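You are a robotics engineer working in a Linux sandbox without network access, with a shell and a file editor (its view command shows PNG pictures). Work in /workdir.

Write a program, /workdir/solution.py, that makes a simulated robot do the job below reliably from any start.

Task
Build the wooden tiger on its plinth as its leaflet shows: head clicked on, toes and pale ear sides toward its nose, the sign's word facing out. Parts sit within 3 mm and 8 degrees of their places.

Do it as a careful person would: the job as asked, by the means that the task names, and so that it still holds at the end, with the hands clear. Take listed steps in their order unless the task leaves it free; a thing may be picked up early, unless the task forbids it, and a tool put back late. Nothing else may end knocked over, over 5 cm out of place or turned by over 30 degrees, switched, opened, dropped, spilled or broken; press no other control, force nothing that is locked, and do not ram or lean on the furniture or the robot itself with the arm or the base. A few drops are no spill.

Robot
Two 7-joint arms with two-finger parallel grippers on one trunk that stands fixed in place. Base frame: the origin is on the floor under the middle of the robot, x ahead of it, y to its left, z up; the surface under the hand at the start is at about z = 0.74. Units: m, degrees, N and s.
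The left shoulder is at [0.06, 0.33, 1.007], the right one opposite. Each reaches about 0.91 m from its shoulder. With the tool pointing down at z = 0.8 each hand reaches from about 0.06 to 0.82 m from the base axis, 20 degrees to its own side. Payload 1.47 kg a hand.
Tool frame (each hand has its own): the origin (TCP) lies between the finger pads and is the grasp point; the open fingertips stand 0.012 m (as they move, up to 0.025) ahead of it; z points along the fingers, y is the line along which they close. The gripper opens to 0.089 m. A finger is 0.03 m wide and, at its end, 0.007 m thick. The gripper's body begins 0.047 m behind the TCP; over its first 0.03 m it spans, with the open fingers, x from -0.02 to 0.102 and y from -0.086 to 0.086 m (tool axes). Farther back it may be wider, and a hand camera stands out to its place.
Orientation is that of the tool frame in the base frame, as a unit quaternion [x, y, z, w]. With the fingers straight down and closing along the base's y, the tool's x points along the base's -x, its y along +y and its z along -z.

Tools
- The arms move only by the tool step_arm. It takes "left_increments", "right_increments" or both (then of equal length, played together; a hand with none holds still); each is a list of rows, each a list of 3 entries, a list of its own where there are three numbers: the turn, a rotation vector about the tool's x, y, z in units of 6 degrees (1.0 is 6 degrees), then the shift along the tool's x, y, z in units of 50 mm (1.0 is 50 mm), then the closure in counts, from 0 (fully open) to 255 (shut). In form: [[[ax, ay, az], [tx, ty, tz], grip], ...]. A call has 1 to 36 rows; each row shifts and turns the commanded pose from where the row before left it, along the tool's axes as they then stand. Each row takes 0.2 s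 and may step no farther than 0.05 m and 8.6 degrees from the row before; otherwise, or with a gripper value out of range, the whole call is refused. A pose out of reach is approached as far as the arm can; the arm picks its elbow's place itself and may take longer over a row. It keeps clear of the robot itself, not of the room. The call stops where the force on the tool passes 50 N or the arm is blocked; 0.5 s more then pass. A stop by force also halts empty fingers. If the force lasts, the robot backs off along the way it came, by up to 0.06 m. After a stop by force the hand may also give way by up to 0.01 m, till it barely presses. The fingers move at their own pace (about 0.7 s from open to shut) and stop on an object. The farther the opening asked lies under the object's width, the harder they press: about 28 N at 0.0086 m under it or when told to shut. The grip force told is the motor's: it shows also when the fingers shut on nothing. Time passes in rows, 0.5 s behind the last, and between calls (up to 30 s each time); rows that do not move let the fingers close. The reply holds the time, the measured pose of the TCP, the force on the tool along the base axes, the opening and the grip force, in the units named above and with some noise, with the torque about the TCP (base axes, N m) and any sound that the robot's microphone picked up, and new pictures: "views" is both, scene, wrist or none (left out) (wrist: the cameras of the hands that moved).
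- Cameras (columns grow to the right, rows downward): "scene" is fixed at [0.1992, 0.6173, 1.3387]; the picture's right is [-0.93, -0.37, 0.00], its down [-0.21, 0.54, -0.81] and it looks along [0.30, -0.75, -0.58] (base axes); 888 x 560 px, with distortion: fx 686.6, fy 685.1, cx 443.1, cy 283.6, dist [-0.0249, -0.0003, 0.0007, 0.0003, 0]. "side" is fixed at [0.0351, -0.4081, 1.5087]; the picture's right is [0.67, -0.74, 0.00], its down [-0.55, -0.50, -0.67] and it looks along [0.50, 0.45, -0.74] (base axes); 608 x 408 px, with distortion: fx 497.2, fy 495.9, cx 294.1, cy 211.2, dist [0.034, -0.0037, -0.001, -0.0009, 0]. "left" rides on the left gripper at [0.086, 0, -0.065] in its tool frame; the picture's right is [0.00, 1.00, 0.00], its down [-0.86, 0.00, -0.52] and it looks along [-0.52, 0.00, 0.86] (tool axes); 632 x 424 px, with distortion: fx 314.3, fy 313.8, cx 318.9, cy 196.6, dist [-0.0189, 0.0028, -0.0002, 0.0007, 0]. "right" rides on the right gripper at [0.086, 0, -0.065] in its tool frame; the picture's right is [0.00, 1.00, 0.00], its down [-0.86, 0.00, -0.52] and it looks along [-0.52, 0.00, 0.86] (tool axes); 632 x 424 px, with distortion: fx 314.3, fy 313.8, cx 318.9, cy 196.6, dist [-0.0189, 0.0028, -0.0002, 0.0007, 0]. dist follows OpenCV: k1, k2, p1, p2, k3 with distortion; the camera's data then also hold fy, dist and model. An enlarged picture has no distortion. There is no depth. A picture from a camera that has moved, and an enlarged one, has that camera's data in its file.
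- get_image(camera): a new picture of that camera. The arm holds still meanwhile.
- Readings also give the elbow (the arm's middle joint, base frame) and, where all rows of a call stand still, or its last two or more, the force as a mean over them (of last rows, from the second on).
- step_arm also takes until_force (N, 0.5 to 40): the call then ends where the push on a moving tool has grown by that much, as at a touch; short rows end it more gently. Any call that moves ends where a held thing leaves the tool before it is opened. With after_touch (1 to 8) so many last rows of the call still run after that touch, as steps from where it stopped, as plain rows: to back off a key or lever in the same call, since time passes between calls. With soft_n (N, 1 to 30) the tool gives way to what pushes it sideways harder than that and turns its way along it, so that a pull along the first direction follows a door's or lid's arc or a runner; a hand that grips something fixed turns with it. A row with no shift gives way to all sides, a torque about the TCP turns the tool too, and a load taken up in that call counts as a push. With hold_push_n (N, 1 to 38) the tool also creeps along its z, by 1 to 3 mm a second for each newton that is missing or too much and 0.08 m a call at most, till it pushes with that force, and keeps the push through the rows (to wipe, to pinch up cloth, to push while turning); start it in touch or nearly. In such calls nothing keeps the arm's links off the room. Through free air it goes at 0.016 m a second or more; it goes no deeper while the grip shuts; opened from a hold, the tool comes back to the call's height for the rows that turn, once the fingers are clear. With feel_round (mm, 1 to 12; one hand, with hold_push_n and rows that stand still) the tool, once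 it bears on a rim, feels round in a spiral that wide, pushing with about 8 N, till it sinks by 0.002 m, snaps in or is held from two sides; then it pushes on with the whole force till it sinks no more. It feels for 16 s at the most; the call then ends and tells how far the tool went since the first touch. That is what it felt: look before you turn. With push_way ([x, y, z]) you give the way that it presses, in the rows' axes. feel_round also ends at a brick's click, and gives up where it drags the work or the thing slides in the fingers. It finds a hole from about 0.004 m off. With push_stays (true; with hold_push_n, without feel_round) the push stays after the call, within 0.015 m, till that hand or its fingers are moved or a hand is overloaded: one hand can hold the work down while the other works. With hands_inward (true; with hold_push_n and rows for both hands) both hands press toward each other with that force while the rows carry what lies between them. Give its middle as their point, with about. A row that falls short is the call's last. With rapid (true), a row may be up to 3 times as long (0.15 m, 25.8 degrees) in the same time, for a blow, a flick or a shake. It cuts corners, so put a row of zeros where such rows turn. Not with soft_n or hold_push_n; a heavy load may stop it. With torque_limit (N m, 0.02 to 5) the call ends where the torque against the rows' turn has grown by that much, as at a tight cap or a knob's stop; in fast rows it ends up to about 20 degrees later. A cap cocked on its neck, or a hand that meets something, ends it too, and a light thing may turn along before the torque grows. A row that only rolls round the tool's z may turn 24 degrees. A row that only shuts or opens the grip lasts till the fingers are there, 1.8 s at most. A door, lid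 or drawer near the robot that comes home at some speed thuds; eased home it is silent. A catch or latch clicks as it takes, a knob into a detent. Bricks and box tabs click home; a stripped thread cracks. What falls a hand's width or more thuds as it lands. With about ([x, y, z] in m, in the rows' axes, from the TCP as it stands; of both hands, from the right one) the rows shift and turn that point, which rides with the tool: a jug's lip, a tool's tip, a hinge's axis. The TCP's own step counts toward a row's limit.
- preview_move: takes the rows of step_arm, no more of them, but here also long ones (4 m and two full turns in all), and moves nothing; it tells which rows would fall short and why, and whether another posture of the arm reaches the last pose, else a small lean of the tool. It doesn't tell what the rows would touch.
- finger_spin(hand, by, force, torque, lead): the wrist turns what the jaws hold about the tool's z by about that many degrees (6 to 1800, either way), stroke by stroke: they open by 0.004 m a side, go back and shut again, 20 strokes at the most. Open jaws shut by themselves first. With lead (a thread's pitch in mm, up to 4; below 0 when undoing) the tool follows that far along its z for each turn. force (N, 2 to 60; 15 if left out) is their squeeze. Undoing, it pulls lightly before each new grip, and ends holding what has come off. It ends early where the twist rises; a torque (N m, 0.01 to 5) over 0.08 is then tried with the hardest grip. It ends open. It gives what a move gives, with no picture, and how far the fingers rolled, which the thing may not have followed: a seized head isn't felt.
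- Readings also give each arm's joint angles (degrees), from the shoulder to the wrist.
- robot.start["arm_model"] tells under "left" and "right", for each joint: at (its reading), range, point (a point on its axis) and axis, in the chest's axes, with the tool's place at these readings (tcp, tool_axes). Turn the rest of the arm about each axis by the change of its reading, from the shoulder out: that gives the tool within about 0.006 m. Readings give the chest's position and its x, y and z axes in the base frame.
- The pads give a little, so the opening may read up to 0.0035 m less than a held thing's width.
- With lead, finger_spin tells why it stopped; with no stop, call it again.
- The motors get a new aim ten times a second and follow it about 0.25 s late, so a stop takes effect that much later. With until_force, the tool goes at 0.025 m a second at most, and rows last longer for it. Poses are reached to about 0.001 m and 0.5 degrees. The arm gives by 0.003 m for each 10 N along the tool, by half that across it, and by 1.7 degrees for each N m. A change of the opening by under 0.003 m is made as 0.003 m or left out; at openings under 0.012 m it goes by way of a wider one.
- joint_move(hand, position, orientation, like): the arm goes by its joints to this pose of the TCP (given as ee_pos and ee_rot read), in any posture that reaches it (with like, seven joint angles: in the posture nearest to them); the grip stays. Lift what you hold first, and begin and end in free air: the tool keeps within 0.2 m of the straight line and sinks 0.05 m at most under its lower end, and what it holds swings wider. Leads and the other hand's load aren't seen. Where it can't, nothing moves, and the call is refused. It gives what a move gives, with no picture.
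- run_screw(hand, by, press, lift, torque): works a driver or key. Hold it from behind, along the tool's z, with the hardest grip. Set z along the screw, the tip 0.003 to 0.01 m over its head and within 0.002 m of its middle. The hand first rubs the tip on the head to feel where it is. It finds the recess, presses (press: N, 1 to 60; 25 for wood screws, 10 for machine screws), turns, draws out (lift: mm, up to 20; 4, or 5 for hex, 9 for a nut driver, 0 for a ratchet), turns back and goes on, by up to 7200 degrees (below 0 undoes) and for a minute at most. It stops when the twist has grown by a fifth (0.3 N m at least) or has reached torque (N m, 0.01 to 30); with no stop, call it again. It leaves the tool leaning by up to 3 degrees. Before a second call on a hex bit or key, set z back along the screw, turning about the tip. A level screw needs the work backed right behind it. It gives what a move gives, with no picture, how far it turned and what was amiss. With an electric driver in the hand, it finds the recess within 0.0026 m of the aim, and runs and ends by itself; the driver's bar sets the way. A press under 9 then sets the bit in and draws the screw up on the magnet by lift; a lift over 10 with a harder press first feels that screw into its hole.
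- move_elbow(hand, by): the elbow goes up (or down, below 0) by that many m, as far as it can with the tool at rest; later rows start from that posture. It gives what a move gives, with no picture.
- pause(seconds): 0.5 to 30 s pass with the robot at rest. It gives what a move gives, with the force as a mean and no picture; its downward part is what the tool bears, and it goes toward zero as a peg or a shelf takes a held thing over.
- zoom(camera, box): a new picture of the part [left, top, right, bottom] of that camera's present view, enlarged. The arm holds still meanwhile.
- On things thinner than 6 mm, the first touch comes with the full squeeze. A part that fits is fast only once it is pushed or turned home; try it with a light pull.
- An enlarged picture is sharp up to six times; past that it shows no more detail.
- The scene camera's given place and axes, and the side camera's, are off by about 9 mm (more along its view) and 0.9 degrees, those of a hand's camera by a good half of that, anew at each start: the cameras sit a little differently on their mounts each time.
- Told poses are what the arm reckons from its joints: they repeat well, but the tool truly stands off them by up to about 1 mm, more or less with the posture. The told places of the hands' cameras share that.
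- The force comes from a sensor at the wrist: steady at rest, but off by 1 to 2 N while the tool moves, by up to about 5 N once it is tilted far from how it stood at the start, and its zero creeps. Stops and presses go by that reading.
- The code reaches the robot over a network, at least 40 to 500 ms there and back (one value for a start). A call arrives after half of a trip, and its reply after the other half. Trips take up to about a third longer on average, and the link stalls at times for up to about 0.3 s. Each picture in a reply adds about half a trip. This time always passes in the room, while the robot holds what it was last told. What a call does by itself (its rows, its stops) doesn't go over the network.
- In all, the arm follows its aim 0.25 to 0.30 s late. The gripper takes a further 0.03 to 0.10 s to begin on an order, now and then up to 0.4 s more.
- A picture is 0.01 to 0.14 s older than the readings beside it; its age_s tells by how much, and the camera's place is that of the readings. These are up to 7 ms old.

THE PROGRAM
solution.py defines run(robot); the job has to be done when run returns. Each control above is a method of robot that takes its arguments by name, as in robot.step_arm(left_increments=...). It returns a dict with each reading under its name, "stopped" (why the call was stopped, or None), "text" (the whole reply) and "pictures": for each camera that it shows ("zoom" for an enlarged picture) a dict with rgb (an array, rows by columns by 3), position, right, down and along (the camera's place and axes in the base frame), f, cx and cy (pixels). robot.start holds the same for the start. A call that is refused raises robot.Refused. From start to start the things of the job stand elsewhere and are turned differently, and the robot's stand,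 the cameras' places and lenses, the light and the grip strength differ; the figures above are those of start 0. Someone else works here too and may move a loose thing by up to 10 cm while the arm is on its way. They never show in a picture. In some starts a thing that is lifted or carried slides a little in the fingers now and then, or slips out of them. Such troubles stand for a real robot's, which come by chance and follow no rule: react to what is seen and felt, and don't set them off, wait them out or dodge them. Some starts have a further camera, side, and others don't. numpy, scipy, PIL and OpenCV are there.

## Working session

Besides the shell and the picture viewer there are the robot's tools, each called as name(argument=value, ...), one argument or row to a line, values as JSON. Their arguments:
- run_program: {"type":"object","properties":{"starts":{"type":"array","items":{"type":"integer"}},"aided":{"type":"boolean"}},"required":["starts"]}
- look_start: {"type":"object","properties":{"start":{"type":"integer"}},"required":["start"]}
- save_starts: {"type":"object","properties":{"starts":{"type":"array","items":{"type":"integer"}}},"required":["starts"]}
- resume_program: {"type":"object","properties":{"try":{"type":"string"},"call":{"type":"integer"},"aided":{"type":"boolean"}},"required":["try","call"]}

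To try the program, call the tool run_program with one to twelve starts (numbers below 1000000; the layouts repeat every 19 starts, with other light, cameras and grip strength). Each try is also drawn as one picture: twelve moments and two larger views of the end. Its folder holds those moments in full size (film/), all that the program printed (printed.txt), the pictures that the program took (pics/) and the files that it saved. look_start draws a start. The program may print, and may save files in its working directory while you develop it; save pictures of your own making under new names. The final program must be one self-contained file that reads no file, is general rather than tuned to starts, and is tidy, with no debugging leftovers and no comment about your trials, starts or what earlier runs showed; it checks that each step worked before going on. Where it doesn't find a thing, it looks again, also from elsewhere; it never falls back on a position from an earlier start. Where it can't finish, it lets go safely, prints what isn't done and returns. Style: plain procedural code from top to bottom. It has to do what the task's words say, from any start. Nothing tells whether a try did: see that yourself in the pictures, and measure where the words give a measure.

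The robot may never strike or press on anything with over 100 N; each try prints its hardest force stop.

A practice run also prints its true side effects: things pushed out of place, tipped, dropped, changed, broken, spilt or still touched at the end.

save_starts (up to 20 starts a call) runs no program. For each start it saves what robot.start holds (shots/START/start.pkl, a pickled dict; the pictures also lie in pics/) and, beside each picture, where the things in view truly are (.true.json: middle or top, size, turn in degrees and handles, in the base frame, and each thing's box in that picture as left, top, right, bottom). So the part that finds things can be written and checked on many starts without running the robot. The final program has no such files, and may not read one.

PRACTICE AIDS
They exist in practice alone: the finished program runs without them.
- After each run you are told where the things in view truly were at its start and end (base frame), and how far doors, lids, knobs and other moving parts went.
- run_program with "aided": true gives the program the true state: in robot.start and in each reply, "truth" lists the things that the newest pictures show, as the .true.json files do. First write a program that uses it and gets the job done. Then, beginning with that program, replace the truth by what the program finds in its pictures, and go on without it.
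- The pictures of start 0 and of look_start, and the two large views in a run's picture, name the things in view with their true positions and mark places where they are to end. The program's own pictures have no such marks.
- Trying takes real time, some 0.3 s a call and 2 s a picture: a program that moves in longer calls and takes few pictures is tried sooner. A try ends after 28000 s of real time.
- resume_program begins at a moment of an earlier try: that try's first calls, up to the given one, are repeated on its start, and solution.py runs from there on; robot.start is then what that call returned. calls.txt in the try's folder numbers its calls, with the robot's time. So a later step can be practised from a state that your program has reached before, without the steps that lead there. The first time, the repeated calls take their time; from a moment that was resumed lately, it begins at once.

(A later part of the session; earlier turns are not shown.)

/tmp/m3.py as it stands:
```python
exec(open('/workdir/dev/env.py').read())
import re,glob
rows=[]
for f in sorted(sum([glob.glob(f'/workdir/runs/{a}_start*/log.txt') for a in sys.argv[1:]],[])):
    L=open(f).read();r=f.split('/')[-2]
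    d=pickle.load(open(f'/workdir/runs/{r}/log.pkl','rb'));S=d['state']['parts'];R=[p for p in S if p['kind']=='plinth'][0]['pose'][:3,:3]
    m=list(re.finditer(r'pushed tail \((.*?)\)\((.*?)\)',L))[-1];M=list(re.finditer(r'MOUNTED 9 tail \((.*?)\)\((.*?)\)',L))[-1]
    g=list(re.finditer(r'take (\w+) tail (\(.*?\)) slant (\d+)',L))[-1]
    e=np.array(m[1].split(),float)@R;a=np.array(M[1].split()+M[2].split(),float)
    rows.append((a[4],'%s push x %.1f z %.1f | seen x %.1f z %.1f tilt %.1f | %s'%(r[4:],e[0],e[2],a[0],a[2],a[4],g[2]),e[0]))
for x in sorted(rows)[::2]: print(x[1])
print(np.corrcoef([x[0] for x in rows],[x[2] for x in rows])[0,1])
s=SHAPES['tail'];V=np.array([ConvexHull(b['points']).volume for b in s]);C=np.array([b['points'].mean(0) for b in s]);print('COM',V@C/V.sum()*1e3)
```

```bash
cd /workdir; cat dev/p0_head.py dev/p1_shapes.py
```

```text
"""Build the wooden tiger on its plinth, in the order of its leaflet."""
import functools
import itertools

import cv2
import numpy as np
from scipy import ndimage, sparse
from scipy.spatial import ConvexHull, cKDTree
from scipy.spatial.transform import Rotation

HANDS = ("left", "right")
X, Y, Z = np.eye(3)
state = {}


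class Mishap(Exception):
    """Something went otherwise than planned, and the robot has to take stock."""


# ---------------------------------------------------------------- poses

def pose(position=(0, 0, 0), axes=np.eye(3)):
    T = np.eye(4)
    T[:3, :3] = axes
    T[:3, 3] = position
    return T


def turn(vector):
    """Rotation matrix of a rotation vector in radians."""
    return cv2.Rodrigues(np.asarray(vector, float))[0]


def about(axis, degrees):
    return turn(np.asarray(axis) * np.radians(degrees))


def turn_vector(axes):
    return Rotation.from_matrix(axes).as_rotvec()


def inverse(T):
    return pose(-T[:3, :3].T @ T[:3, 3], T[:3, :3].T)


def apply(T, points):
    return np.asarray(points) @ T[:3, :3].T + T[:3, 3]


def shifted(T, shift):
    return pose(T[:3, 3] + shift, T[:3, :3])


def raised(T, height):
    return shifted(T, max(0, height - T[2, 3]) * Z)


def nudged(T, twist, centre):
    """T, turned by twist[3:] about centre and shifted by twist[:3]."""
    R = turn(twist[3:])
    return pose(centre + twist[:3] - R @ centre, R) @ T


def apart(A, B, point=(0, 0, 0)):
    """Distance (m) at a point of their frame, and angle (degrees), between two poses."""
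    angle = np.degrees(np.linalg.norm(turn_vector(A[:3, :3].T @ B[:3, :3])))
    return np.linalg.norm(apply(A, point) - apply(B, point)), angle


def heading(vector):
    return np.degrees(np.arctan2(vector[1], vector[0]))


def lean(vector):
    """Degrees between a unit vector and straight up."""
    return np.degrees(np.arccos(np.clip(vector[2], -1, 1)))


def wrap(degrees):
    return (degrees + 180) % 360 - 180


def unit(vector):
    return vector / max(np.linalg.norm(vector), 1e-12)


def grid(*values):
    return np.stack(np.meshgrid(*values, indexing="ij"), -1).reshape(-1, len(values)).astype(float)


def downward(yaw, pitch=0):
    """Tool axes with the camera's side at this heading and the fingers tipped toward it."""
    return about(Z, yaw) @ about(X, 180) @ about(Y, pitch)


# ---------------------------------------------------------------- shapes
# A part is a list of coloured convex solids, given in mm. Its origin lies under
# its middle, z points up and the finished tiger looks along -x.

def solid(points, colour, mark=False):
    """A convex solid. The rim of a mark shows even against the same colour."""
    points = np.asarray(points, float) / 1000
    planes = np.unique(ConvexHull(points).equations.round(7), axis=0)
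    return {"points": points, "planes": planes, "colour": colour, "mark": mark}


def box(xs, ys, zs, radius=0.0):
    """Corner points of a box, whose edges may be rounded."""
    if not radius:
        return grid(xs, ys, zs)
    octant = np.array([unit(v) for v in grid(range(5), range(5), range(5)) if v.sum() == 4])
    core = grid(*[(low + radius, high - radius) for low, high in (xs, ys, zs)])
    signs = grid(*[(-1, 1)] * 3)
    return (core[:, None] + radius * signs[:, None] * octant).reshape(-1, 3)


def ring(radius, centre, axes=np.eye(3)):
    angles = np.linspace(0, 2 * np.pi, 24, endpoint=False)
    return radius * np.c_[np.cos(angles), np.sin(angles), 0 * angles] @ axes.T + centre


def turned(profile, x=0.0):
    """Stacked cones from rows of (height, radius, colour up to the next row)."""
    return [solid(np.r_[ring(r0, [x, 0, z0]), ring(r1, [x, 0, z1])], colour)
            for (z0, r0, colour), (z1, r1, _) in zip(profile, profile[1:])]


def spot(outline, normal, colour):
    """A flat mark on a face: paint, a face's own rim, or the mouth of a hole."""
    lift = np.asarray(normal) * 0.04
    return solid(np.r_[outline + lift, outline - lift], colour, mark=True)


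def patch(x, y, z, length, width, colour):
    return spot(grid((x - length / 2, x + length / 2), (y - width / 2, y + width / 2), [z]), Z, colour)


def tenon(length, width, height, colour):
    """A square peg with a chamfered lower end."""
    x, y = length / 2, width / 2
    points = np.r_[grid((-x, x), (-y, y), (1, height)), grid((1 - x, x - 1), (1 - y, y - 1), [0])]
    return solid(points, colour)


def dowel(x, radius, foot, top):
    return turned([(foot, radius, "wood"), (top - 1.5, radius, "wood"), (top, radius - 1.5, None)], x)


def plinth_shape():
    top = grid((-99.5, 99.5), (-57, 57), [21])
    solids = [solid(np.r_[box((-100, 100), (-57.5, 57.5), (0, 20.5)), top], "green"),
              patch(0, 0, 20.98, 199.5, 114.5, "green"), patch(0, -40.5, 21, 71.2, 6.8, "pocket")]
    return solids + [patch(x, y, 21, 37.1, 25.1, "pocket") for x in (-56.2, 40) for y in (-2.1, 32)]


def stand_shape():
    solids = [solid(box((-80, 80), (-47.5, 47.5), (0, 16)), "wood"), patch(0, 0, 15.98, 159, 94, "wood")]
    holes = [(0, -28, 71, 7), (-55, 25.3, 7, 11), (-5, 25.3, 7, 11), (45, 25.3, 8.6, 8.6)]
    return solids + [patch(x, y, 16, length, width, "hole") for x, y, length, width in holes]


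def leg_shape(profile):
    paw = [tenon(36, 24, 3.9, "white"), solid(box((-18, 18), (-12, 12), (2.5, 14), 3), "white")]
    toes = [solid(box((-18.1, -10), (y - 0.5, y + 0.5), (6, 14.1)), "black") for y in (-4, 4)]
    top = spot(ring(profile[-1][1], [6, 0, 58]), Z, "orange")
    return paw + toes + turned(profile, 6) + dowel(6, 4, 58, 69) + [top]


def body_shape():
    solids = [solid(box((-70, 70), (-28, 28), (0, 52), 8.8), "orange"), patch(54.3, 0, 52.02, 8.8, 8.6, "hole")]
    solids += [spot(ring(4.5, centre), Z, "hole") for centre in grid((-50, 46), (-17, 17), [0])]
    for x, low in zip(range(-28, 57, 14), itertools.cycle((18, 26))):
        solids.append(patch(x, 0, 52, 5.45, 38, "black"))
        solids += [spot(np.r_[grid((x - 2.1, x + 2.1), [y], [43]), grid((x - 0.6, x + 0.6), [y], [low])], Y, "black")
                   for y in (-28, 28)]
    return solids + dowel(-48, 5, 52, 79)


def ruff_shape():
    solids = turned([(0, 19.9, "white"), (4, 24.4, "white"), (10.8, 24.4, "white"), (14.8, 19.9, None)])
    crown = solid(np.r_[ring(24.45, [0, 0, 10.8]), ring(19.95, [0, 0, 14.82])], "white", mark=True)
    return solids + [crown, spot(ring(6.5, [0, 0, 14.84]), Z, "bore")]


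def head_shape():
    solids = [solid(box((-25, 25), (-28, 28), (0, 46), 7.7), "orange"),
              solid(box((-38.9, -18), (-15, 15), (4.1, 21.8), 5.7), "white"),
              solid(box((-40, -35), (-5.3, 5.3), (16.7, 22.8), 1.5), "black"),
              spot(ring(5.6, [0, 0, 0]), Z, "hole")]
    for side in (-1, 1):
        solids += [patch(4, 15.5 * side, 46, 6.85, 10.85, "hole"),
                   spot(ring(6, [-25, 11.8 * side, 28.6], about(Y, 90)), X, "white"),
                   spot(ring(3.3, [-25.05, 11.8 * side, 28.6], about(Y, 90)), X, "black")]
    return solids


def ear_shape():
    disc = [ring(11.3, [x, 0, 22.6], about(Y, 90)) for x in (-3.87, 3.87)] + [grid((-3.87, 3.87), (-7, 7), [11])]
    pale = spot(ring(7.55, [-3.87, 0, 23.1], about(Y, 90)), X, "white")
    return [tenon(6, 10, 11, "wood"), solid(np.concatenate(disc), "black"), pale]


def tail_shape():
    root = turned([(12, 7.95, "orange"), (15.2, 7.95, "orange"), (18.4, 6, "orange"), (22, 6, "black"),
                   (25, 6, "orange"), (30, 6, "black"), (33, 6, None)])
    path = [(0, 33, 0), (0, 33.9, 9), (4.06, 46.1, 30), (13.35, 56.5, 38), (20, 67.2, 18), (20, 76, 0)]
    rings = [ring(6, [x, 0, z], about(Y, tilt)) for x, z, tilt in path]
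    bend = [solid(np.r_[a, b], "orange") for a, b in zip(rings, rings[1:])]
    tip = turned([(76, 6, "black"), (82.6, 6, "black"), (86.6, 3.75, None)], 20)
    return [tenon(8, 8, 12, "wood")] + root + bend + tip


def sign_shape():
    plate = solid(np.r_[box((-35, 35), (-3, 3), (2, 34), 0.8), tenon(70, 6, 2.6, None)["points"] * 1000], "wood")
    word = spot(grid((-31.1, 31.1), [-3], (14.3, 32.2)), Y, "white")
    ends = [spot(grid([x], (-2.7, 2.7), (1, 33.7)), X, "wood") for x in (-35, 35)]
    return [plate, word, patch(0, 0, 34, 69.4, 5.4, "wood")] + ends


SHAPES = {
    "plinth": plinth_shape(),
    "stand": stand_shape(),
    "front leg": leg_shape([(14, 9.4, "orange"), (39.8, 9.9, "black"), (42.6, 9.95, "orange"), (58, 10.9, None)]),
    "hind leg": leg_shape([(14, 9.5, "orange"), (26, 9.4, "orange"), (36, 12.4, "black"), (38.9, 13.35, "orange"),
                           (43, 13.75, "black"), (45.9, 13.9, "orange"), (50, 14, "black"),
                           (52.9, 13.85, "orange"), (58, 12.07, None)]),
    "body": body_shape(),
    "ruff": ruff_shape(),
    "head": head_shape(),
    "ear": ear_shape(),
    "tail": tail_shape(),
    "sign": sign_shape(),
}
# The leaflet's steps: the part, what it goes onto, its place there (mm) and how far it sinks in (mm).
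STEPS = [
    ("front leg", "plinth", (-56.2, 32, 14), 7),
    ("front leg", "plinth", (-56.2, -2.1, 14), 7),
    ("hind leg", "plinth", (40, 32, 14), 7),
    ("hind leg", "plinth", (40, -2.1, 14), 7),
    ("body", "plinth", (-0.4, 15, 72), 11),
    ("ruff", "body", (-48, 0, 52), 27),
    ("head", "body", (-48, 0, 66.8), 12.2),
    ("ear", "head", (4, 15.5, 36), 10),
    ("ear", "head", (4, -15.5, 36), 10),
    ("tail", "body", (54.3, 0, 40), 12),
    ("sign", "plinth", (0, -41, 14), 7),
]
LEGS, BODY, RUFF, HEAD = range(4), 4, 5, 6


def corners(solids):
    return np.concatenate([body["points"] for body in solids])


@functools.cache
def bounds(kind):
    points = corners(SHAPES[kind])
    return np.array([points.min(0), points.max(0)])


def size_of(kind):
    return np.linalg.norm(np.diff(bounds(kind), axis=0))


def middle_of(kind, T):
    return apply(T, bounds(kind).mean(0))


@functools.cache
def twins(kind):
    """The turns, starting with none, after which a part looks much the same."""
    if kind.endswith("leg"):
        return [nudged(np.eye(4), np.r_[0 * Z, angle * Z], 0.006 * X) for angle in np.radians(range(0, 360, 30))]
    axes = {"head": [], "tail": [], "ruff": [X], "sign": [Z, X, Y], "body": [Z, X, Y]}.get(kind, [Z])
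    centre = 0.026 * Z if kind == "body" else bounds(kind).mean(0) * Z
    return [nudged(np.eye(4), np.r_[0 * Z, np.pi * axis], centre) for axis in [0 * Z] + axes]


def distance_to(solids, points):
    """Distance of points from a shape, negative inside, and a little short near its corners."""
    return np.min([(points @ body["planes"][:, :3].T + body["planes"][:, 3]).max(1) for body in solids], 0)


def lattice(solids, step, margin=0.0):
    """Evenly spaced points that fill the box round a shape."""
    points = corners(solids)
    low, high = points.min(0) - margin, points.max(0) + margin
    return grid(*[np.linspace(a, b, int(np.ceil((b - a) / step)) + 1) for a, b in zip(low, high)])


def skin(solids, step=0.003):
    """Points that cover a shape's surface, in random order."""
    found = []
    for body in solids:
        if not body["mark"]:
            points = lattice([body], step)
            heights = points @ body["planes"][:, :3].T + body["planes"][:, 3]
            height, normal = heights.max(1), body["planes"][heights.argmax(1), :3]
            found.append((points - height[:, None] * normal)[np.abs(height) < step / 2])
    return np.random.default_rng(0).permutation(np.concatenate(found))


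SKINS = {kind: skin(solids) for kind, solids in SHAPES.items()}
```

```bash
cd /workdir; export OMP_NUM_THREADS=1 OPENBLAS_NUM_THREADS=1; ls runs | tail -40; python /tmp/m3.py 027 028 029 030 2>&1 | tail -40
```

```text
025_start117
025_start119
025_start121
025_start123
025_start124
025_start125
025_start126
025_start127
026_start126
027_start128
027_start129
027_start130
027_start131
027_start132
027_start133
027_start134
028_start135
028_start136
028_start137
028_start138
028_start139
028_start140
029_start141
029_start142
029_start143
029_start144
029_start145
029_start146
030_start147
030_start148
030_start149
030_start150
030_start151
030_start152
031_start153
031_start154
031_start155
031_start156
031_start157
031_start158
start148 push x 0.6 z 0.9 | seen x 1.4 z 2.0 tilt 1.1 | (17 0 81)
start147 push x -0.3 z 0.5 | seen x 0.4 z 1.2 tilt 2.2 | (17 0 81)
start149 push x -0.3 z 1.2 | seen x 1.4 z 1.1 tilt 2.8 | (17 0 81)
0.2045463182884019
COM [ 7.98  0.   44.19]
```

```bash
cd /workdir; cat dev/p4_arm.py; cat dev/log.py
```

```text
# ---------------------------------------------------------------- the arms

def call(name, **arguments):
    reply = getattr(state["robot"], name)(**arguments)
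    state["readings"].update(reply)
    return reply


def reading(hand, name):
    return np.array(state["readings"][f"{hand}_{name}"], float)


def other(hand):
    return HANDS[1 - HANDS.index(hand)]


def side_of(hand):
    """The sign of y on a hand's own side."""
    return 1 if hand == "left" else -1


def told_tool(hand):
    return pose(reading(hand, "ee_pos"), Rotation.from_quat(reading(hand, "ee_rot")).as_matrix())


def tool(hand):
    """The tool's pose, in step with the place last told for its camera."""
    return told_tool(hand) @ state["offset"][hand]


def chain(hand, angles):
    """The joints' axes and points, and the tool's pose, at these joint angles."""
    model, T = state["arm"][hand], state["chest"]
    axes, points = [], []
    for axis, point, angle in zip(model["axis"], model["point"], angles - model["at"]):
        axes.append(T[:3, :3] @ axis)
        points.append(T[:3, :3] @ point + T[:3, 3])
        R = about(axis, angle)
        T = T @ pose(point - R @ point, R)
    return np.array(axes), np.array(points), T @ pose(model["tcp"], model["tool_axes"].T)


def solve_arm(hand, goal, angles, swivel, margins):
    """Joint angles near the given ones that reach a pose and keep margins to the joints' ends, or None."""
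    low, high = state["arm"][hand]["range"].T + margins * [[1], [-1]]
    for count in range(40):
        axes, points, T = chain(hand, angles)
        error = np.r_[goal[:3, 3] - T[:3, 3], 0.3 * turn_vector(goal[:3, :3] @ T[:3, :3].T)]
        if np.linalg.norm(error) < 0.0005 and count > 8:
            return angles if low[6] < angles[6] < high[6] else None
        slopes = np.r_[np.cross(axes, T[:3, 3] - points).T, 0.3 * axes.T]
        back = slopes.T @ np.linalg.inv(slopes @ slopes.T + 2e-4 * np.eye(6))
        ease = np.clip(angles, low + 8, high - 8) - angles
        ease[2] = 0.5 * (swivel - angles[2])
        step = np.degrees(back @ error) + (count < 14) * (np.eye(7) - back @ slopes) @ ease
        angles = angles + step * min(1, 25 / max(np.abs(step).max(), 1e-9))
        angles = np.r_[np.clip(angles, low, high)[:6], wrap(angles[6])]
    return None


def posture(hand, goal, near=None):
    """Elbow-up joint angles for a tool pose, or None. With near, they continue from those angles."""
    margins = np.array([(12, 12, 12, 30, 12, 12, 12), (12, 12, 12, 8, 12, 12, 12)])
    if near is not None:
        angles = solve_arm(hand, goal, near, near[2], np.maximum(margins - 9, 3))
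        return angles if angles is not None and np.abs(angles - near).max() < 70 else None
    wrist = apply(goal, (0, 0, -0.2)) - apply(state["chest"], state["arm"][hand]["point"][0])
    if np.linalg.norm(wrist) > 0.76:
        return None
    side, azimuth = -side_of(hand), heading(wrist)
    upright = turn(np.cross(goal[:3, 2], -Z)) @ goal[:3, :3]
    seed = np.array([side * azimuth, 0, 0, 115, 0, 65, wrap(side * (azimuth - heading(upright[:, 0])))])
    for swivel in (0, 35, -35):
        angles = solve_arm(hand, goal, seed, swivel, margins)
        if angles is not None:
            return angles
    return None


def arm_balls(hand, angles):
    """Centres of the balls that cover the wrist, the forearm and the elbow."""
    _, points, T = chain(hand, angles)
    knuckle, wrist, elbow = apply(T, (0, 0, -0.235)), points[4], points[3]
    return np.r_[np.linspace(knuckle, wrist, 3), np.linspace(wrist, elbow, 8)[1:]]


def clearance(solids, T, points, within=0.04):
    """Least distance from a shape at pose T to the table and to some points, up to within."""
    own = corners(solids)
    least = min(within, apply(T, own)[:, 2].min() - state["table"])
    local = apply(inverse(T), points)
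    local = local[((local > own.min(0) - within) & (local < own.max(0) + within)).all(1)]
    for body in solids:
        low, high = body["points"].min(0) - within, body["points"].max(0) + within
        near = local[((local > low) & (local < high)).all(1)]
        if len(near):
            least = min(least, distance_to([body], near).min())
    return least


def arm_clearance(hand, angles, points):
    balls = arm_balls(hand, angles)
    least = balls[:, 2].min() - state["table"]
    points = points[points[:, 2] > balls[:, 2].min() - 0.11]
    if len(points):
        least = min(least, cKDTree(balls).query(points)[0].min())
    return least - 0.065


def hand_shape(hand):
    """The hand as it is now, with what it holds, in the tool frame."""
    solids, load = PALM + finger_shape(state["opening"][hand]), state["load"][hand]
    if load:
        solids = solids + [solid(apply(load["held"], box(*bounds(load["part"]["kind"]).T)) * 1000, None)]
    return solids


def arm_points(hand, angles):
    """Points that cover one arm and its hand, for the other arm to keep clear of."""
    shell = 0.06 * np.array([unit(v) for v in grid(*[(-1, -0.4, 0.4, 1)] * 3)])
    own = apply(chain(hand, angles)[2], skin(hand_shape(hand), 0.008))
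    return np.r_[own, (arm_balls(hand, angles)[:, None] + shell).reshape(-1, 3)]


def located():
    return [part for part in state["parts"] if part["pose"] is not None]


def obstacles(without=None):
    """Points on all that stands on the table, but for one part."""
    parts = [apply(part["pose"], SKINS[part["kind"]]) for part in located() if part is not without]
    return np.concatenate([state["clutter"]] + parts)


def thinned(points, step=0.008):
    return points[np.unique((points / step).round().astype(int), axis=0, return_index=True)[1]]


def swing_clearance(hand, first, last, points):
    """Least clearance along a move by the joints."""
    solids, least = hand_shape(hand), np.inf
    for angles in np.linspace(first, last, int(np.abs(last - first).max() / 3) + 3):
        least = min(least, clearance(solids, chain(hand, angles)[2], points), arm_clearance(hand, angles, points))
    return least


def check_loads(mover, reply):
    """Notice that a hand has lost what it held."""
    for hand, load in state["load"].items():
        told = hand == mover and "left the tool" in (reply["stopped"] or "")
        if load and (told or reading(hand, "finger_gap") < load["width"] / 2):
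            state["load"][hand], state["opening"][hand] = None, 0.0
            raise Mishap(f"the {load['part']['kind']} slipped out of the fingers")


def move(hand, name, /, touch=False, **arguments):
    """Make a move that may only be stopped if it is meant to touch something."""
    try:
        reply = call(name, **arguments)
    except state["robot"].Refused as why:
        raise Mishap(f"a move was refused: {why}") from why
    check_loads(hand, reply)
    if reply["stopped"] and not touch:
        raise Mishap(f"the {hand} arm was stopped: {reply['stopped']}")
    return reply


def follow(hand, poses, **options):
    """Move the tool through poses, one to a row."""
    steps = [inverse(A) @ B for A, B in zip([tool(hand)] + poses, poses)]
    rows = [[(np.degrees(turn_vector(step[:3, :3])) / 6).tolist(), (step[:3, 3] / 0.05).tolist(), state["counts"][hand]]
            for step in steps]
    return move(hand, "step_arm", **{f"{hand}_increments": rows}, **options)


def slide(hand, goal, step=0.04, **options):
    """Move the tool straight to a pose, in rows of at most step."""
    start = tool(hand)
    shift, spin = goal[:3, 3] - start[:3, 3], turn_vector(start[:3, :3].T @ goal[:3, :3])
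    count = int(np.clip(np.ceil(max(np.linalg.norm(shift) / step, np.degrees(np.linalg.norm(spin)) / 7)), 1, 36))
    shares = np.arange(1, count + 1) / count
    return follow(hand, [pose(start[:3, 3] + shift * k, start[:3, :3] @ turn(spin * k)) for k in shares], **options)


def still_rows(hand, count=1):
    return {f"{hand}_increments": [[[0, 0, 0], [0, 0, 0], state["counts"][hand]]] * count}


def set_fingers(hand, opening):
    """Drive the fingers to an opening, and tell the gap that they reach."""
    state["counts"][hand] = int(np.interp(opening, (0, 0.022, 0.044, 0.0669, OPEN), (255, 192, 128, 64, 0)))
    call("step_arm", **still_rows(hand))
    state["opening"][hand] = float(np.clip(reading(hand, "finger_gap"), 0, OPEN))
    return state["opening"][hand]


def find_way(hand, goal):
    """The lowest clear way to a pose: (clearance, where to rise to, where to swing to, its joint angles)."""
    now, start, end = reading(hand, "joint angles"), tool(hand), posture(hand, goal)
    if end is None:
        raise Mishap(f"the {hand} arm cannot reach where it has to go")
    points = np.r_[thinned(obstacles()), arm_points(other(hand), reading(other(hand), "joint angles"))]
    best, up, first, over, last = (-np.inf,), start, now, goal, end
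    for height in min(start[2, 3], goal[2, 3]) + np.arange(0, 0.4, 0.03):
        if height > start[2, 3] and (angles := posture(hand, raised(start, height), now)) is not None:
            up, first = raised(start, height), angles
        if (angles := posture(hand, raised(goal, height), end)) is not None:
            over, last = raised(goal, height), angles
        room = swing_clearance(hand, first, last, points)
        if room > best[0] + 0.002:
            best = (room, up, over, last)
        if room > 0.02:
            break
    return best


def swing(hand, goal, angles, halvings=0):
    """Go to a pose by the joints, in halves if the way strays far from a straight line or is refused."""
    path = np.linspace(reading(hand, "joint angles"), angles, 25)
    places = np.array([chain(hand, values)[2][:3, 3] for values in path])
    astray = np.linalg.norm(places - np.linspace(places[0], places[-1], len(places)), axis=1).max()
    if astray < 0.12 and places[:, 2].min() > places[[0, -1], 2].min() - 0.03:
        told = goal @ inverse(state["offset"][hand])
        try:
            move(hand, "joint_move", hand=hand, position=told[:3, 3].tolist(), like=angles.tolist(),
                 orientation=Rotation.from_matrix(told[:3, :3]).as_quat().tolist())
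            return
        except Mishap as what:
            if halvings > 2 or not isinstance(what.__cause__, state["robot"].Refused):
                raise
    swing(hand, chain(hand, path[12])[2] @ state["offset"][hand], path[12], halvings + 1)
    swing(hand, goal, angles, halvings + 1)


def travel(hand, goal):
    """Bring the tool to a pose, rising over what stands in the way."""
    if apart(tool(hand), goal)[0] < 0.002 and apart(tool(hand), goal)[1] < 2:
        return
    room, *way = find_way(hand, goal)
    while room < 0.012 and tool(hand)[2, 3] < 1.05:
        before = tool(hand)[2, 3]
        slide(hand, shifted(tool(hand), 0.08 * Z))
        room, *way = find_way(hand, goal)
        if tool(hand)[2, 3] < before + 0.04:
            break
    if room < 0.004:
        raise Mishap(f"the {hand} arm has no clear way")
    up, over, angles = way
    if up[2, 3] > tool(hand)[2, 3] + 0.001:
        slide(hand, up)
    swing(hand, over, angles)
    if over[2, 3] > goal[2, 3] + 0.001:
        slide(hand, goal, 0.02)


def height_map(points, half, empty):
    """The height of the highest point in each centimetre cell, out to half cells from the origin."""
    cells = np.round(points[:, :2] / 0.01).astype(int) + half
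    inside = ((cells >= 0) & (cells <= 2 * half)).all(1)
    heights = np.full((2 * half + 1, 2 * half + 1), empty)
    np.maximum.at(heights, tuple(cells[inside].T), points[inside, 2])
    return heights


def low_way(hand, end):
    """Places for the tool, turned as it is, that lead to over a point, round things rather than over them."""
    here, span = tool(hand)[:3, 3], np.arange(-60, 61) * 0.01
    tops = height_map(obstacles() - here * (1, 1, 0), 60, state["table"])
    underside = height_map(here - apply(tool(hand), skin(hand_shape(hand), 0.006)), 20, -1.0)
    heights = ndimage.grey_dilation(ndimage.maximum_filter(tops, 5), structure=underside) + 0.015
    places = np.c_[grid(span, span) + here[:2], np.maximum(heights.ravel(), here[2])]
    toll = places[:, 2] - here[2] + 0.02 + cKDTree(state["bare"][:, :2]).query(places[:, :2])[0]
    cells = cKDTree(places[:, :2])
    a, b = cells.query_pairs(0.023, output_type="ndarray").T
    costs = sparse.csr_matrix((np.linalg.norm(places[a] - places[b], axis=1) * (toll[a] + toll[b]), (a, b)))
    costs.resize(len(places), len(places))
    first, last = cells.query([here[:2], end[:2]])[1]
    onward, way = sparse.csgraph.dijkstra(costs, False, last, True)[1], [first]
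    while way[-1] != last:
        way.append(onward[way[-1]])
    return np.r_[[here], places[way]]


def carry(hand, goal):
    """Bring a held part to a pose, low over the table for as far as can be, so that it never has far to fall."""
    way, poses = low_way(hand, goal[:3, 3]), []
    course = np.r_[0, np.cumsum(np.linalg.norm(np.diff(way, axis=0), axis=1))]
    angles, points = reading(hand, "joint angles"), thinned(obstacles())
    for distance in np.arange(0.025, course[-1], 0.025)[:36]:
        G = pose([np.interp(distance, course, values) for values in way.T], tool(hand)[:3, :3])
        angles = posture(hand, G, angles)
        if angles is None or arm_clearance(hand, angles, points) < 0.015:
            break
        if G[2, 3] > goal[2, 3] and np.linalg.norm((G - goal)[:2, 3]) < 0.1:
            break
        poses.append(G)
    if poses:
        follow(hand, poses)
    travel(hand, goal)


def park(hand):
    travel(hand, pose((0.25, 0.5 * side_of(hand), 1.15), downward(45 * side_of(hand))))


# ======== practice logging only
import pickle, time, copy, traceback, resource
LOG = dict(events=[], views=[], lines=[], calls=0, t0=time.time())
def note(*a):
    LOG["lines"].append("[%d %.0fs] " % (LOG["calls"], state["readings"]["time"]) + " ".join(str(x) for x in a))
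def f1(v, n=1): return "(" + " ".join("%.*f" % (n, x) for x in np.ravel(v)) + ")"
def dd(A, B, kind=None):
    m = bounds(kind).mean(0) if kind else np.zeros(3)
    return f1((apply(B, m) - apply(A, m)) * 1e3) + f1(np.degrees(turn_vector(B[:3, :3] @ A[:3, :3].T)))
def frozen():
    return copy.deepcopy({k: v for k, v in state.items() if k not in ("robot", "readings", "lens", "clutter", "bare", "background")})
def wrapped(name):
    def deco(w):
        orig = globals()[name]
        globals()[name] = lambda *a, **k: w(orig, *a, **k)
    return deco
@wrapped("call")
def _(o, name, **k):
    try: r = o(name, **k)
    except Exception as e: note("REFUSED", name, k if name != "step_arm" else "", [f1(reading(h, "joint angles"), 0) for h in HANDS], e); raise
    LOG["calls"] += 1
    if r.get("truth"): LOG["truth"] = r["truth"]
    if name == "step_arm":
        h = "left" if "left_increments" in k else "right"
        opt = {a[:7]: b for a, b in k.items() if "incr" not in a and a != "push_way"}
        if opt and opt != {"until_f": 7} or r["stopped"] or r.get("heard"):
            extra = [l for l in r["text"].split("\n") if not l.startswith(("time", "left", "right", "chest", "stopped in"))]
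            note("   ", h[0], opt, "rel", f1((tool(h)[:3, 3] - LOG.get("home", 0)) * 1e3), "F", f1(reading(h, "ft_force")), f1(reading(h, "torque"), 2), "gap", r[h + "_finger_gap"], "TOUCH" if "as much as was asked" in (r["stopped"] or "") else (r["stopped"] or "")[17:120], extra or "")
    elif r.get("stopped") or r.get("heard"): note("STOP", name, r["stopped"], r.get("heard"), [f1(tool(h)[:3, 3] * 1e3, 0) for h in HANDS])
    return r
@wrapped("make_view")
def _(o, hand, picture):
    v = o(hand, picture); v["n"] = len(LOG["views"])
    LOG["views"].append(dict(hand=hand, pic=dict(picture, rgb=cv2.imencode(".png", picture["rgb"])[1]), state=frozen(), readings={k: v for k, v in state["readings"].items() if k.startswith(("left", "right", "time"))}, call=LOG["calls"], view=v if len(LOG["views"]) < 12 else dict(tool=v["tool"]), truth=LOG.get("truth")))
    return v
@wrapped("refit")
def _(o, kind, T, views, reach, *a, **k):
    r = o(kind, T, views, reach, *a, **k)
    LOG["events"].append(("refit", kind, T, [v["n"] for v in views], reach, r))
    if not LOG.get("quiet"): note("  refit", kind, [v["n"] for v in views], dd(T, r[0], kind), "%.2f %d" % r[1:])
    return r
@wrapped("identify")
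def _(o, guesses):
    n, before = len(LOG["events"]), len(missing()); LOG["quiet"] = True
    try: o(guesses)
    finally: LOG["quiet"] = False
    E = LOG["events"][n:]
    if E:
        best = max(E[-24:], key=lambda e: (e[5][1] - .45) * e[5][2]); rivals = [e for e in E if e[1] != best[1] or apart(e[5][0], best[5][0])[1] > 15 and best[1] != "ruff"]
        rv = max(rivals, key=lambda e: (e[5][1] - .45) * e[5][2]) if rivals else None
        note("identify", best[1], best[3], len(E) - 1, f1(middle_of(best[1], best[5][0]) * 1e3, 0), "yaw %.0f" % heading(best[5][0][:3, 0]), "%.2f %d" % best[5][1:], "rival %s %.2f %d" % (rv[1], *rv[5][1:]) if rv else "", "OK" if len(missing()) < before else "rejected")
@wrapped("search_round")
def _(o, centre, radius):
    n = len(LOG["views"]); before = [p for p in missing()]; LOG["best"] = []; r = o(centre, radius)
    got = [p for p in before if p["pose"] is not None]
    if len(LOG["views"]) > n: note("search", f1(centre * 1e3, 0), "r %.0f" % (radius * 1e3), list(range(n, len(LOG["views"]))), r, LOG["best"], [(p["kind"], f1(middle_of(p["kind"], p["pose"]) * 1e3, 0), f1(p["pose"][2, :3], 2)) for p in got])
    return r
@wrapped("best_free_fit")
def _(o, kind, guesses, views):
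    R = o(kind, guesses, views)
    for r in [R]:
        LOG["best"].append("%s %.2f" % (kind, r[1]))
        for v in views: LOG["events"].append(("refit", kind, r[0], [v["n"]], 0, (r[0], r[1] + .0001 * len(views), 0)))
    return R
@wrapped("measure")
def _(o, part, views, *a, **k):
    if LOG.get("quiet"): return o(part, views, *a, **k)
    n = len(LOG["events"]); LOG["quiet"] = True; T = part["pose"]
    try: return o(part, views, *a, **k)
    finally:
        LOG["quiet"] = False; E = LOG["events"][n:]; b = max(E, key=lambda e: e[5][1] + .04 * (e is E[0]))
        note("  measure", part["kind"], b[3], dd(T, b[5][0], part["kind"]), "%.2f %d" % b[5][1:], "x%d" % len(E) if len(E) > 1 else "")
@wrapped("confirm")
def _(o, part):
    n = len(LOG["events"]); LOG["quiet"] = True; T, step = part["pose"], part["step"]
    try: return o(part)
    finally:
        LOG["quiet"] = False; E = LOG["events"][n:]
        if E: note("  confirm", part["kind"], step, E[0][3], "GONE" if part["pose"] is None else dd(T, part["pose"], part["kind"]), " ".join("%.2f/%d" % e[5][1:] for e in E[-len(twins(part["kind"])):][:4]), "UNBUILT" if step != part["step"] else "")
        elif T is not None: note("  confirm", part["kind"], "NO VIEW")
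@wrapped("set_up_cameras")
def _(o, views):
    LOG["quiet"] = True; r = o(views); LOG["quiet"] = False
    note("cameras", r, "table %.1f" % (state["table"] * 1e3)); return r
@wrapped("support")
def _(o, *a):
    r = o(*a); LOG.setdefault("shares", []).append(r[0]); return r
@wrapped("look_in_hand")
def _(o, hand, *a):
    L = state["load"][hand]; A = L["held"]; LOG["shares"] = []
    try: return o(hand, *a)
    finally: note("  in hand", [len(LOG["views"]) - 1], dd(A, L["held"], L["part"]["kind"]), "%.2f" % max(LOG["shares"][2:], default=-1), "x%d" % len(LOG["shares"][2:]))
@wrapped("take")
def _(o, hand, part, grasp, *a):
    note("take", hand, part["kind"], f1(grasp["tool"][:3, 3] * 1e3, 0), "slant %.0f" % slant(grasp, part["pose"]), "cost %.1f" % grasp["cost"])
    o(hand, part, grasp, *a); note("  gap %.1f of %.1f" % (state["opening"][hand] * 1e3, grasp["width"] * 1e3))
@wrapped("push_home")
def _(o, hand, step, *a):
    home = goal_of(step) @ inverse(state["load"][hand]["held"]); note("push", STEPS[step][0], "home", f1(home[:3, 3] * 1e3)); LOG["home"] = home[:3, 3]
    r = o(hand, step, *a); note("  pushed", STEPS[step][0], dd(home, tool(hand))); return r
@wrapped("mount")
def _(o, hand, step):
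    o(hand, step); G = goal_of(step); p = built(step)
    if p: note("MOUNTED", step, STEPS[step][0], dd(np.eye(4), inverse(G) @ p["pose"], p["kind"]))
@wrapped("set_aside")
def _(o, hand): note("SET ASIDE", hand); o(hand)
@wrapped("pass_over")
def _(o, hand, goal): note("PASS", hand); r = o(hand, goal); note("  passed", r); return r
@wrapped("plan_transfer")
def _(o, part, goal):
    t = time.process_time(); r = o(part, goal); note("  plan", part["kind"], r and "%.1f" % r[0], "cpu %.0f" % (time.process_time() - t)); return r
@wrapped("follow")
def _(o, hand, poses, **k):
    if state["load"][hand] and len(poses) > 3 and not k and np.linalg.norm((poses[-1] - poses[0])[:2, 3]) > .02:
        r = o(hand, poses); note("  low way", f1([(G[2, 3] - poses[0][2, 3]) * 1e3 for G in poses], 0), "off", dd(poses[-1], tool(hand))); return r
    return o(hand, poses, **k)
@wrapped("correct_depth")
def _(o, hand, e): note("  DEPTH %.1f" % (e * 1e3)); o(hand, e)
@wrapped("find_way")
def _(o, hand, goal):
    r = o(hand, goal)
    if r[0] < 0.015: note("  tight way", hand, "%.0f" % (r[0] * 1e3))
    return r
_print = print
def print(*a):
    note("PRINT", *a); _print("[%d]" % LOG["calls"], *[str(x)[:110] for x in a])
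@wrapped("run")
def _(o, robot):
    try: o(robot)
    except Exception: note(traceback.format_exc()); _print(traceback.format_exc()[-400:])
    finally:
        for v in LOG["views"]: v["tool"] = v.pop("view")["tool"]
        open("log.txt", "w").write("\n".join(LOG["lines"]) + "\n")
        pickle.dump(dict(readings={k: v for k, v in state["readings"].items() if k.startswith(("left", "right", "time"))}, views=LOG["views"], events=LOG["events"], state=dict(frozen(), clutter=state["clutter"], bare=state.get("bare"), background=state.get("background")), start={k: v for k, v in robot.start.items() if k != "pictures"}), open("log.pkl", "wb"))
        _print("built", sum(p["step"] is not None for p in state["parts"]), "calls", LOG["calls"], "cpu %.0f" % time.process_time(), "MB %d" % (resource.getrusage(0).ru_maxrss / 1024))
```

```bash
cd /workdir; for s in 147 148 149 150 151 152; do echo == $s; grep -n -A6 "push tail" runs/030_start$s/log.txt | cut -c1-190; done; ls runs/030_start149; sed -n 1,3p runs/030_start149/calls.txt
```

```text
== 147
184:[364 571s] push tail home (565.6 112.6 932.6)
185-[369 578s]     l {'until_f': 4} rel (0.8 -0.5 11.7) F (-0.2 0.3 1.2) (0.00 0.10 0.00) gap 0.012 TOUCH 
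186-[374 584s]     l {'until_f': 4} rel (0.2 0.4 11.8) F (-0.1 0.6 1.2) (-0.03 0.05 0.00) gap 0.012 TOUCH 
187-[379 590s]     l {'until_f': 4} rel (-0.1 0.7 11.7) F (0.0 0.0 0.8) (-0.04 0.05 0.00) gap 0.012 TOUCH 
188-[384 595s]     l {'until_f': 4} rel (0.2 -0.4 11.5) F (-0.2 0.3 1.0) (0.02 0.05 0.00) gap 0.012 TOUCH 
189-[389 604s]     l {'until_f': 4} rel (-0.1 0.3 0.5) F (0.0 0.1 0.8) (0.03 0.07 0.00) gap 0.012 TOUCH 
190-[389 604s]   pushed tail (-0.1 0.3 0.5)(0.0 0.3 0.1)
== 148
181:[338 587s] push tail home (594.5 29.4 932.6)
182-[343 598s]     l {'until_f': 4} rel (0.4 0.3 1.2) F (0.7 0.2 0.5) (0.00 0.12 0.01) gap 0.012 TOUCH 
183-[344 600s]     l {'until_f': 8} rel (0.9 0.2 0.9) F (0.6 0.5 0.9) (0.00 0.11 0.01) gap 0.012 TOUCH 
184-[344 600s]   pushed tail (0.9 0.2 0.9)(0.0 0.2 -0.0)
185-[347 603s]   measure tail [98] (1.3 -0.6 2.0)(0.7 0.8 0.3) 0.97 382 
186-[347 603s] MOUNTED 9 tail (1.4 0.4 2.0)(0.1 1.1 0.3)
187-[347 603s]   plan sign 3.3 cpu 5
== 149
184:[369 740s] push tail home (582.7 97.4 932.7)
185-[374 749s]     l {'until_f': 4} rel (-0.4 -0.0 12.4) F (-0.6 0.1 0.6) (0.00 0.02 -0.03) gap 0.012 TOUCH 
186-[378 755s]     l {'until_f': 4} rel (1.0 -0.3 13.2) F (-0.1 0.2 1.0) (-0.03 -0.01 -0.03) gap 0.012 TOUCH 
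187-[383 766s]     l {'until_f': 4} rel (-0.6 -0.1 1.2) F (-0.1 0.6 1.0) (-0.07 0.01 -0.02) gap 0.012 TOUCH 
188-[384 769s]     l {'until_f': 8} rel (-0.3 -0.2 1.2) F (-0.8 0.5 1.4) (-0.04 0.05 -0.02) gap 0.012 TOUCH 
189-[384 769s]   pushed tail (-0.3 -0.2 1.2)(0.1 0.2 -0.1)
190-[387 772s]   measure tail [98] (1.4 -0.0 1.1)(-0.0 2.8 0.2) 0.98 446 
== 150
182:[357 585s] push tail home (511.4 -9.9 933.5)
183-[359 593s]     l {'until_f': 4} rel (-0.4 0.1 0.2) F (-0.5 -0.2 0.5) (0.07 -0.02 0.01) gap 0.0118 TOUCH 
184-[359 593s]   pushed tail (-0.4 0.1 0.2)(-0.0 -0.0 -0.2)
185-[362 596s]   measure tail [98] (0.2 -1.2 0.9)(2.5 -0.4 0.0) 0.97 446 
186-[362 596s] MOUNTED 9 tail (1.2 0.2 0.9)(0.4 2.5 0.0)
187-[362 596s]   plan sign 3.2 cpu 5
188-[364 605s] take right sign (0 -4 40) slant 15 cost 0.4
== 151
179:[339 554s] push tail home (412.7 29.6 930.1)
180-[344 561s]     r {'until_f': 4} rel (0.7 -0.3 12.4) F (0.2 -0.2 0.5) (0.01 0.05 0.00) gap 0.0121 TOUCH 
181-[349 570s]     r {'until_f': 4} rel (0.6 -0.5 1.4) F (0.2 -0.2 0.9) (0.05 0.05 0.00) gap 0.0121 TOUCH 
182-[350 572s]     r {'until_f': 8} rel (1.0 -0.7 1.2) F (0.2 -0.3 0.6) (0.02 0.06 0.01) gap 0.0121 TOUCH 
183-[350 572s]   pushed tail (1.0 -0.7 1.2)(0.2 -0.1 -0.2)
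184-[353 574s]   measure tail [98] (1.9 -1.8 1.1)(3.0 1.8 0.4) 0.97 350 x3
185-[353 574s] MOUNTED 9 tail (2.6 0.6 1.1)(0.1 3.5 0.4)
== 152
187:[383 608s] push tail home (482.0 51.4 932.1)
188-[388 614s]     l {'until_f': 4} rel (-0.6 -0.2 12.9) F (0.3 0.3 0.6) (-0.04 0.02 0.01) gap 0.0121 TOUCH 
189-[393 623s]     l {'until_f': 4} rel (-0.1 -0.2 1.0) F (0.8 0.2 0.8) (-0.03 -0.05 0.02) gap 0.0121 TOUCH 
190-[393 623s]   pushed tail (-0.1 -0.2 1.0)(0.3 0.2 -0.0)
191-[396 625s]   measure tail [98] (-1.5 0.4 1.4)(-0.4 -2.0 -1.5) 0.95 449 
192-[396 625s] MOUNTED 9 tail (1.5 -0.5 1.4)(0.5 2.0 -1.5)
193-[396 625s]   plan sign 3.8 cpu 8
calls.txt
film
film.png
log.pkl
log.txt
pics
printed.txt
solution.py
1 1.1 s step_arm
2 5.1 s joint_move
3 6.2 s step_arm
```

```bash
cd /workdir; cat dev/ex4.py | head -60; cat dev/env.py; grep -n "def snap" -A28 dev/p5_look.py; grep -n "^def measure" -A28 dev/p5_look.py dev/p6*.py
```

```text
import pickle
def run(robot):
    st=robot.start
    state.update(robot=robot,readings=dict(st),offset={h:np.eye(4) for h in HANDS},counts={h:0 for h in HANDS},opening={h:.089 for h in HANDS},
      load={h:None for h in HANDS},table=.74,parts=[],clutter=np.zeros((0,3)),chest=pose(st['chest position'],np.array(st['chest axes']).T),
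      arm={h:{k:np.array(v,float) for k,v in st['arm_model'][h].items()} for h in HANDS})
    shots=[]
    def go(h,T):
        q=posture(h,T)
        if q is None: print('no ik',h,T[:3,3]);return False
        try: r=swing(h,T,q)
        except robot.Refused as e: print('refused',e);return False
        if r['stopped']: print(r['stopped'])
        return True
    def shot(h,tag):
        r=call('get_image',camera=h)
        shots.append(dict(tag=tag,hand=h,tool=told_tool(h),gap=float(reading(h,'finger_gap')),q=reading(h,'joint angles'),pic=r['pictures'][h],truth=r.get('truth')))
    park=lambda h:pose([.25,.5*outward(h),1.15],downward(45*outward(h)))
    def aimed(P,yaw,pitch,dist):
        R=downward(yaw,pitch);C=pose(axes=R)@CAMERA
        return pose(np.array(P)-C[:3,3]-C[:3,:3]@about(X,8)@Z*dist,R)
    go('right',park('right'))
    for h in HANDS:
        s=outward(h)
        for p,yaw,pitch in(((.36,.10,1.07),-165,12),((.54,.12,1.09),-15,10),((.53,.34,1.09),50,10),((.35,.34,1.07),130,10)):
            if go(h,pose((p[0],p[1]*s+.04,p[2]),downward(yaw*s,pitch))): shot(h,'survey')
        P=[t for t in st['truth']+sum([x['truth'] for x in shots],[]) if t['name']=='tiger plinth'][-1]['centre']
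        az=heading(np.array(P)-(.06,.33*s,0))
        for yaw,pitch,d in((115,-4,.35),(0,0,.36),(-115,-4,.35)):
            if go(h,aimed(P,az+yaw*s,pitch,d)): shot(h,'plinth')
        if h=='left':
            for d in((3,0,0),(0,0,0),(0,-1,0),(.4,.4,0),(0,0,-20),(0,0,0),(0,0,20),(-2,1,0)):
                A=tool(h);G=shifted(A,np.array(d)/1e3);t=state['readings']['time'];slide(h,G)
                print(d,np.round((tool(h)[:3,3]-A[:3,3])*1e3,2),np.round(np.degrees(turn_vector(tool(h)[:3,:3]@A[:3,:3].T)),2),round(state['readings']['time']-t,1))
        go(h,park(h))
    pickle.dump(dict(shots=shots,start={k:v for k,v in st.items() if k!='pictures'}),open('shots.pkl','wb'))
import pickle,sys,os,time
MODS=globals().get('MODS',sorted(f[:-3] for f in os.listdir('/workdir/dev') if f[0]=='p' and f[1].isdigit()))
for f in MODS: exec(compile(open(f'/workdir/dev/{f}.py').read(),f+'.py','exec'))
exec(open('/workdir/dev/tools.py').read())
NAMES={'tiger plinth':'plinth','front leg':'front leg','hind leg':'hind leg','tiger body':'body','neck ruff':'ruff','tiger head':'head','tiger ear':'ear','tiger tail':'tail','name sign':'sign','parts stand':'stand'}
KINDS=('plinth','stand','front leg','front leg','hind leg','hind leg','body','ruff','head','ear','ear','tail','sign')
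def tpose(t):
    k=NAMES[t['name']];R=about(Z,t['yaw']);b=bounds(k).mean(0);c=np.array(t['centre'])
    return pose(np.r_[(c-R@b)[:2],t['foot_top_z'][0]],R)
def fresh(st):
    state.clear()
    state.update(readings=dict(st),offset={h:np.eye(4) for h in HANDS},counts={h:0 for h in HANDS},opening={h:.0889 for h in HANDS},camera={h:CAMERA.copy() for h in HANDS},
      load={h:None for h in HANDS},table=.74,mishaps=0,parts=[dict(kind=k,pose=None,step=None) for k in KINDS],clutter=np.zeros((0,3)),chest=pose(st['chest position'],np.array(st['chest axes']).T),
      arm={h:{k:np.array(v,float) for k,v in st['arm_model'][h].items()} for h in HANDS})
def survey_data(s):
    d=loadshots('006_start%d'%s);fresh(d['start'])
    V=[dict(make_view(x['hand'],x['pic']),tag=x['tag']) for x in d['shots'] if x['tag']=='survey']
    state['lens']={v['hand']:{k:v[k] for k in('hand','f','centre','size')} for v in V}
    T={}
    for t in d['start']['truth']+sum([x['truth'] for x in d['shots']],[]):
        if t['name'] in NAMES: T[(t['name'],tuple(np.round(t['centre'],2)))]=t
    return V,list(T.values())
STARTS=[0,1,2,3,4,5,7,9,10,13,14,17]
29:def snap(hand, points=None):
30-    """A new picture from a hand's camera, enlarged round some points if they are given."""
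31-    if points is None:
32-        picture = call("get_image", camera=hand)["pictures"][hand]
33-    else:
34-        whole = planned_view(hand, tool(hand))
35-        pixels = np.clip(project(whole, points)[0], 0, whole["size"])
36-        low, high = pixels.min(0), pixels.max(0)
37-        size = np.clip((high - low) * 1.15 + 24, (105, 70), whole["size"])
38-        corner = np.clip((low + high - size) / 2, 0, whole["size"] - size)
39-        picture = call("zoom", camera=hand, box=np.r_[corner, corner + size].astype(int).tolist())["pictures"]["zoom"]
40-    view = make_view(hand, picture)
41-    state["offset"][hand] = inverse(told_tool(hand)) @ view["tool"]
42-    return view
43-
44-
45-def fingers_in(view):
46-    return [(body, view["tool"]) for body in finger_shape(view["opening"])]
47-
48-
49-def hand_in(view):
50-    """The (solid, pose) pairs of the fingers in a picture, and of what they hold."""
51-    load = state["load"][view["hand"]]
52-    held = [(body, view["tool"] @ load["held"]) for body in SHAPES[load["part"]["kind"]]] if load else []
53-    return fingers_in(view) + held
54-
55-
56-def covering(view, placed, grow=0):
57-    """Mask of the pixels that (solid, pose) pairs cover."""
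dev/p5_look.py:180:def measure(part, views, reach, least=GOOD_FIT, **options):
dev/p5_look.py-181-    """A part's pose from pictures of its place. Raises a mishap if it is not there."""
dev/p5_look.py-182-    shifts = np.r_[ring(reach, 0)[::4], ring(2 * reach, 0)[::2]]
dev/p5_look.py-183-    starts = [(0 * Z, reach), (0 * Z, 0.001)] + [(shift, reach) for shift in shifts]
dev/p5_look.py-184-    T, share, _ = first_good(refit(part["kind"], shifted(part["pose"], shift), views, within, part, **options)
dev/p5_look.py-185-                             for shift, within in starts)
dev/p5_look.py-186-    if share < least:
dev/p5_look.py-187-        raise Mishap(f"the {part['kind']} is not where it was")
dev/p5_look.py-188-    return T
dev/p5_look.py-189-
dev/p5_look.py-190-
dev/p5_look.py-191-def place_camera(hand, views):
dev/p5_look.py-192-    """Find roughly where a camera sits on its hand, from where the open fingers show dark in all its pictures."""
dev/p5_look.py-193-    state["camera"][hand], view = CAMERA, views[0]
dev/p5_look.py-194-    light = cv2.GaussianBlur(np.log(np.max([each["smooth"].sum(2) for each in views], 0) + 30), (0, 0), 2)
dev/p5_look.py-195-    places, normals, tints = outline_samples(view, pad_shape(OPEN), view["tool"], fingers_in(view)[2:], 300)
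dev/p5_look.py-196-    shifts = grid(*[np.linspace(-most, most, 25) for most in (0.018, 0.018, 0.036)])
dev/p5_look.py-197-    contrasts = []
dev/p5_look.py-198-    for shift in shifts:
dev/p5_look.py-199-        pixels = project(view, places - camera_of(view)[:3, :3] @ shift)[0]
dev/p5_look.py-200-        inner, outer = cv2.remap(light, np.float32([pixels - 4 * normals, pixels + 4 * normals]), None,
dev/p5_look.py-201-                                 cv2.INTER_LINEAR, borderMode=cv2.BORDER_REPLICATE)
dev/p5_look.py-202-        contrasts.append((outer - inner) @ tints[:, 2])
dev/p5_look.py-203-    state["camera"][hand] = CAMERA @ pose(shifts[np.argmax(contrasts)])
dev/p5_look.py-204-
dev/p5_look.py-205-
dev/p5_look.py-206-def calibrate(views, parts, reach):
dev/p5_look.py-207-    """Adjust the cameras' mounts, the table's height and the parts' places till all pictures agree.
dev/p5_look.py-208-
```

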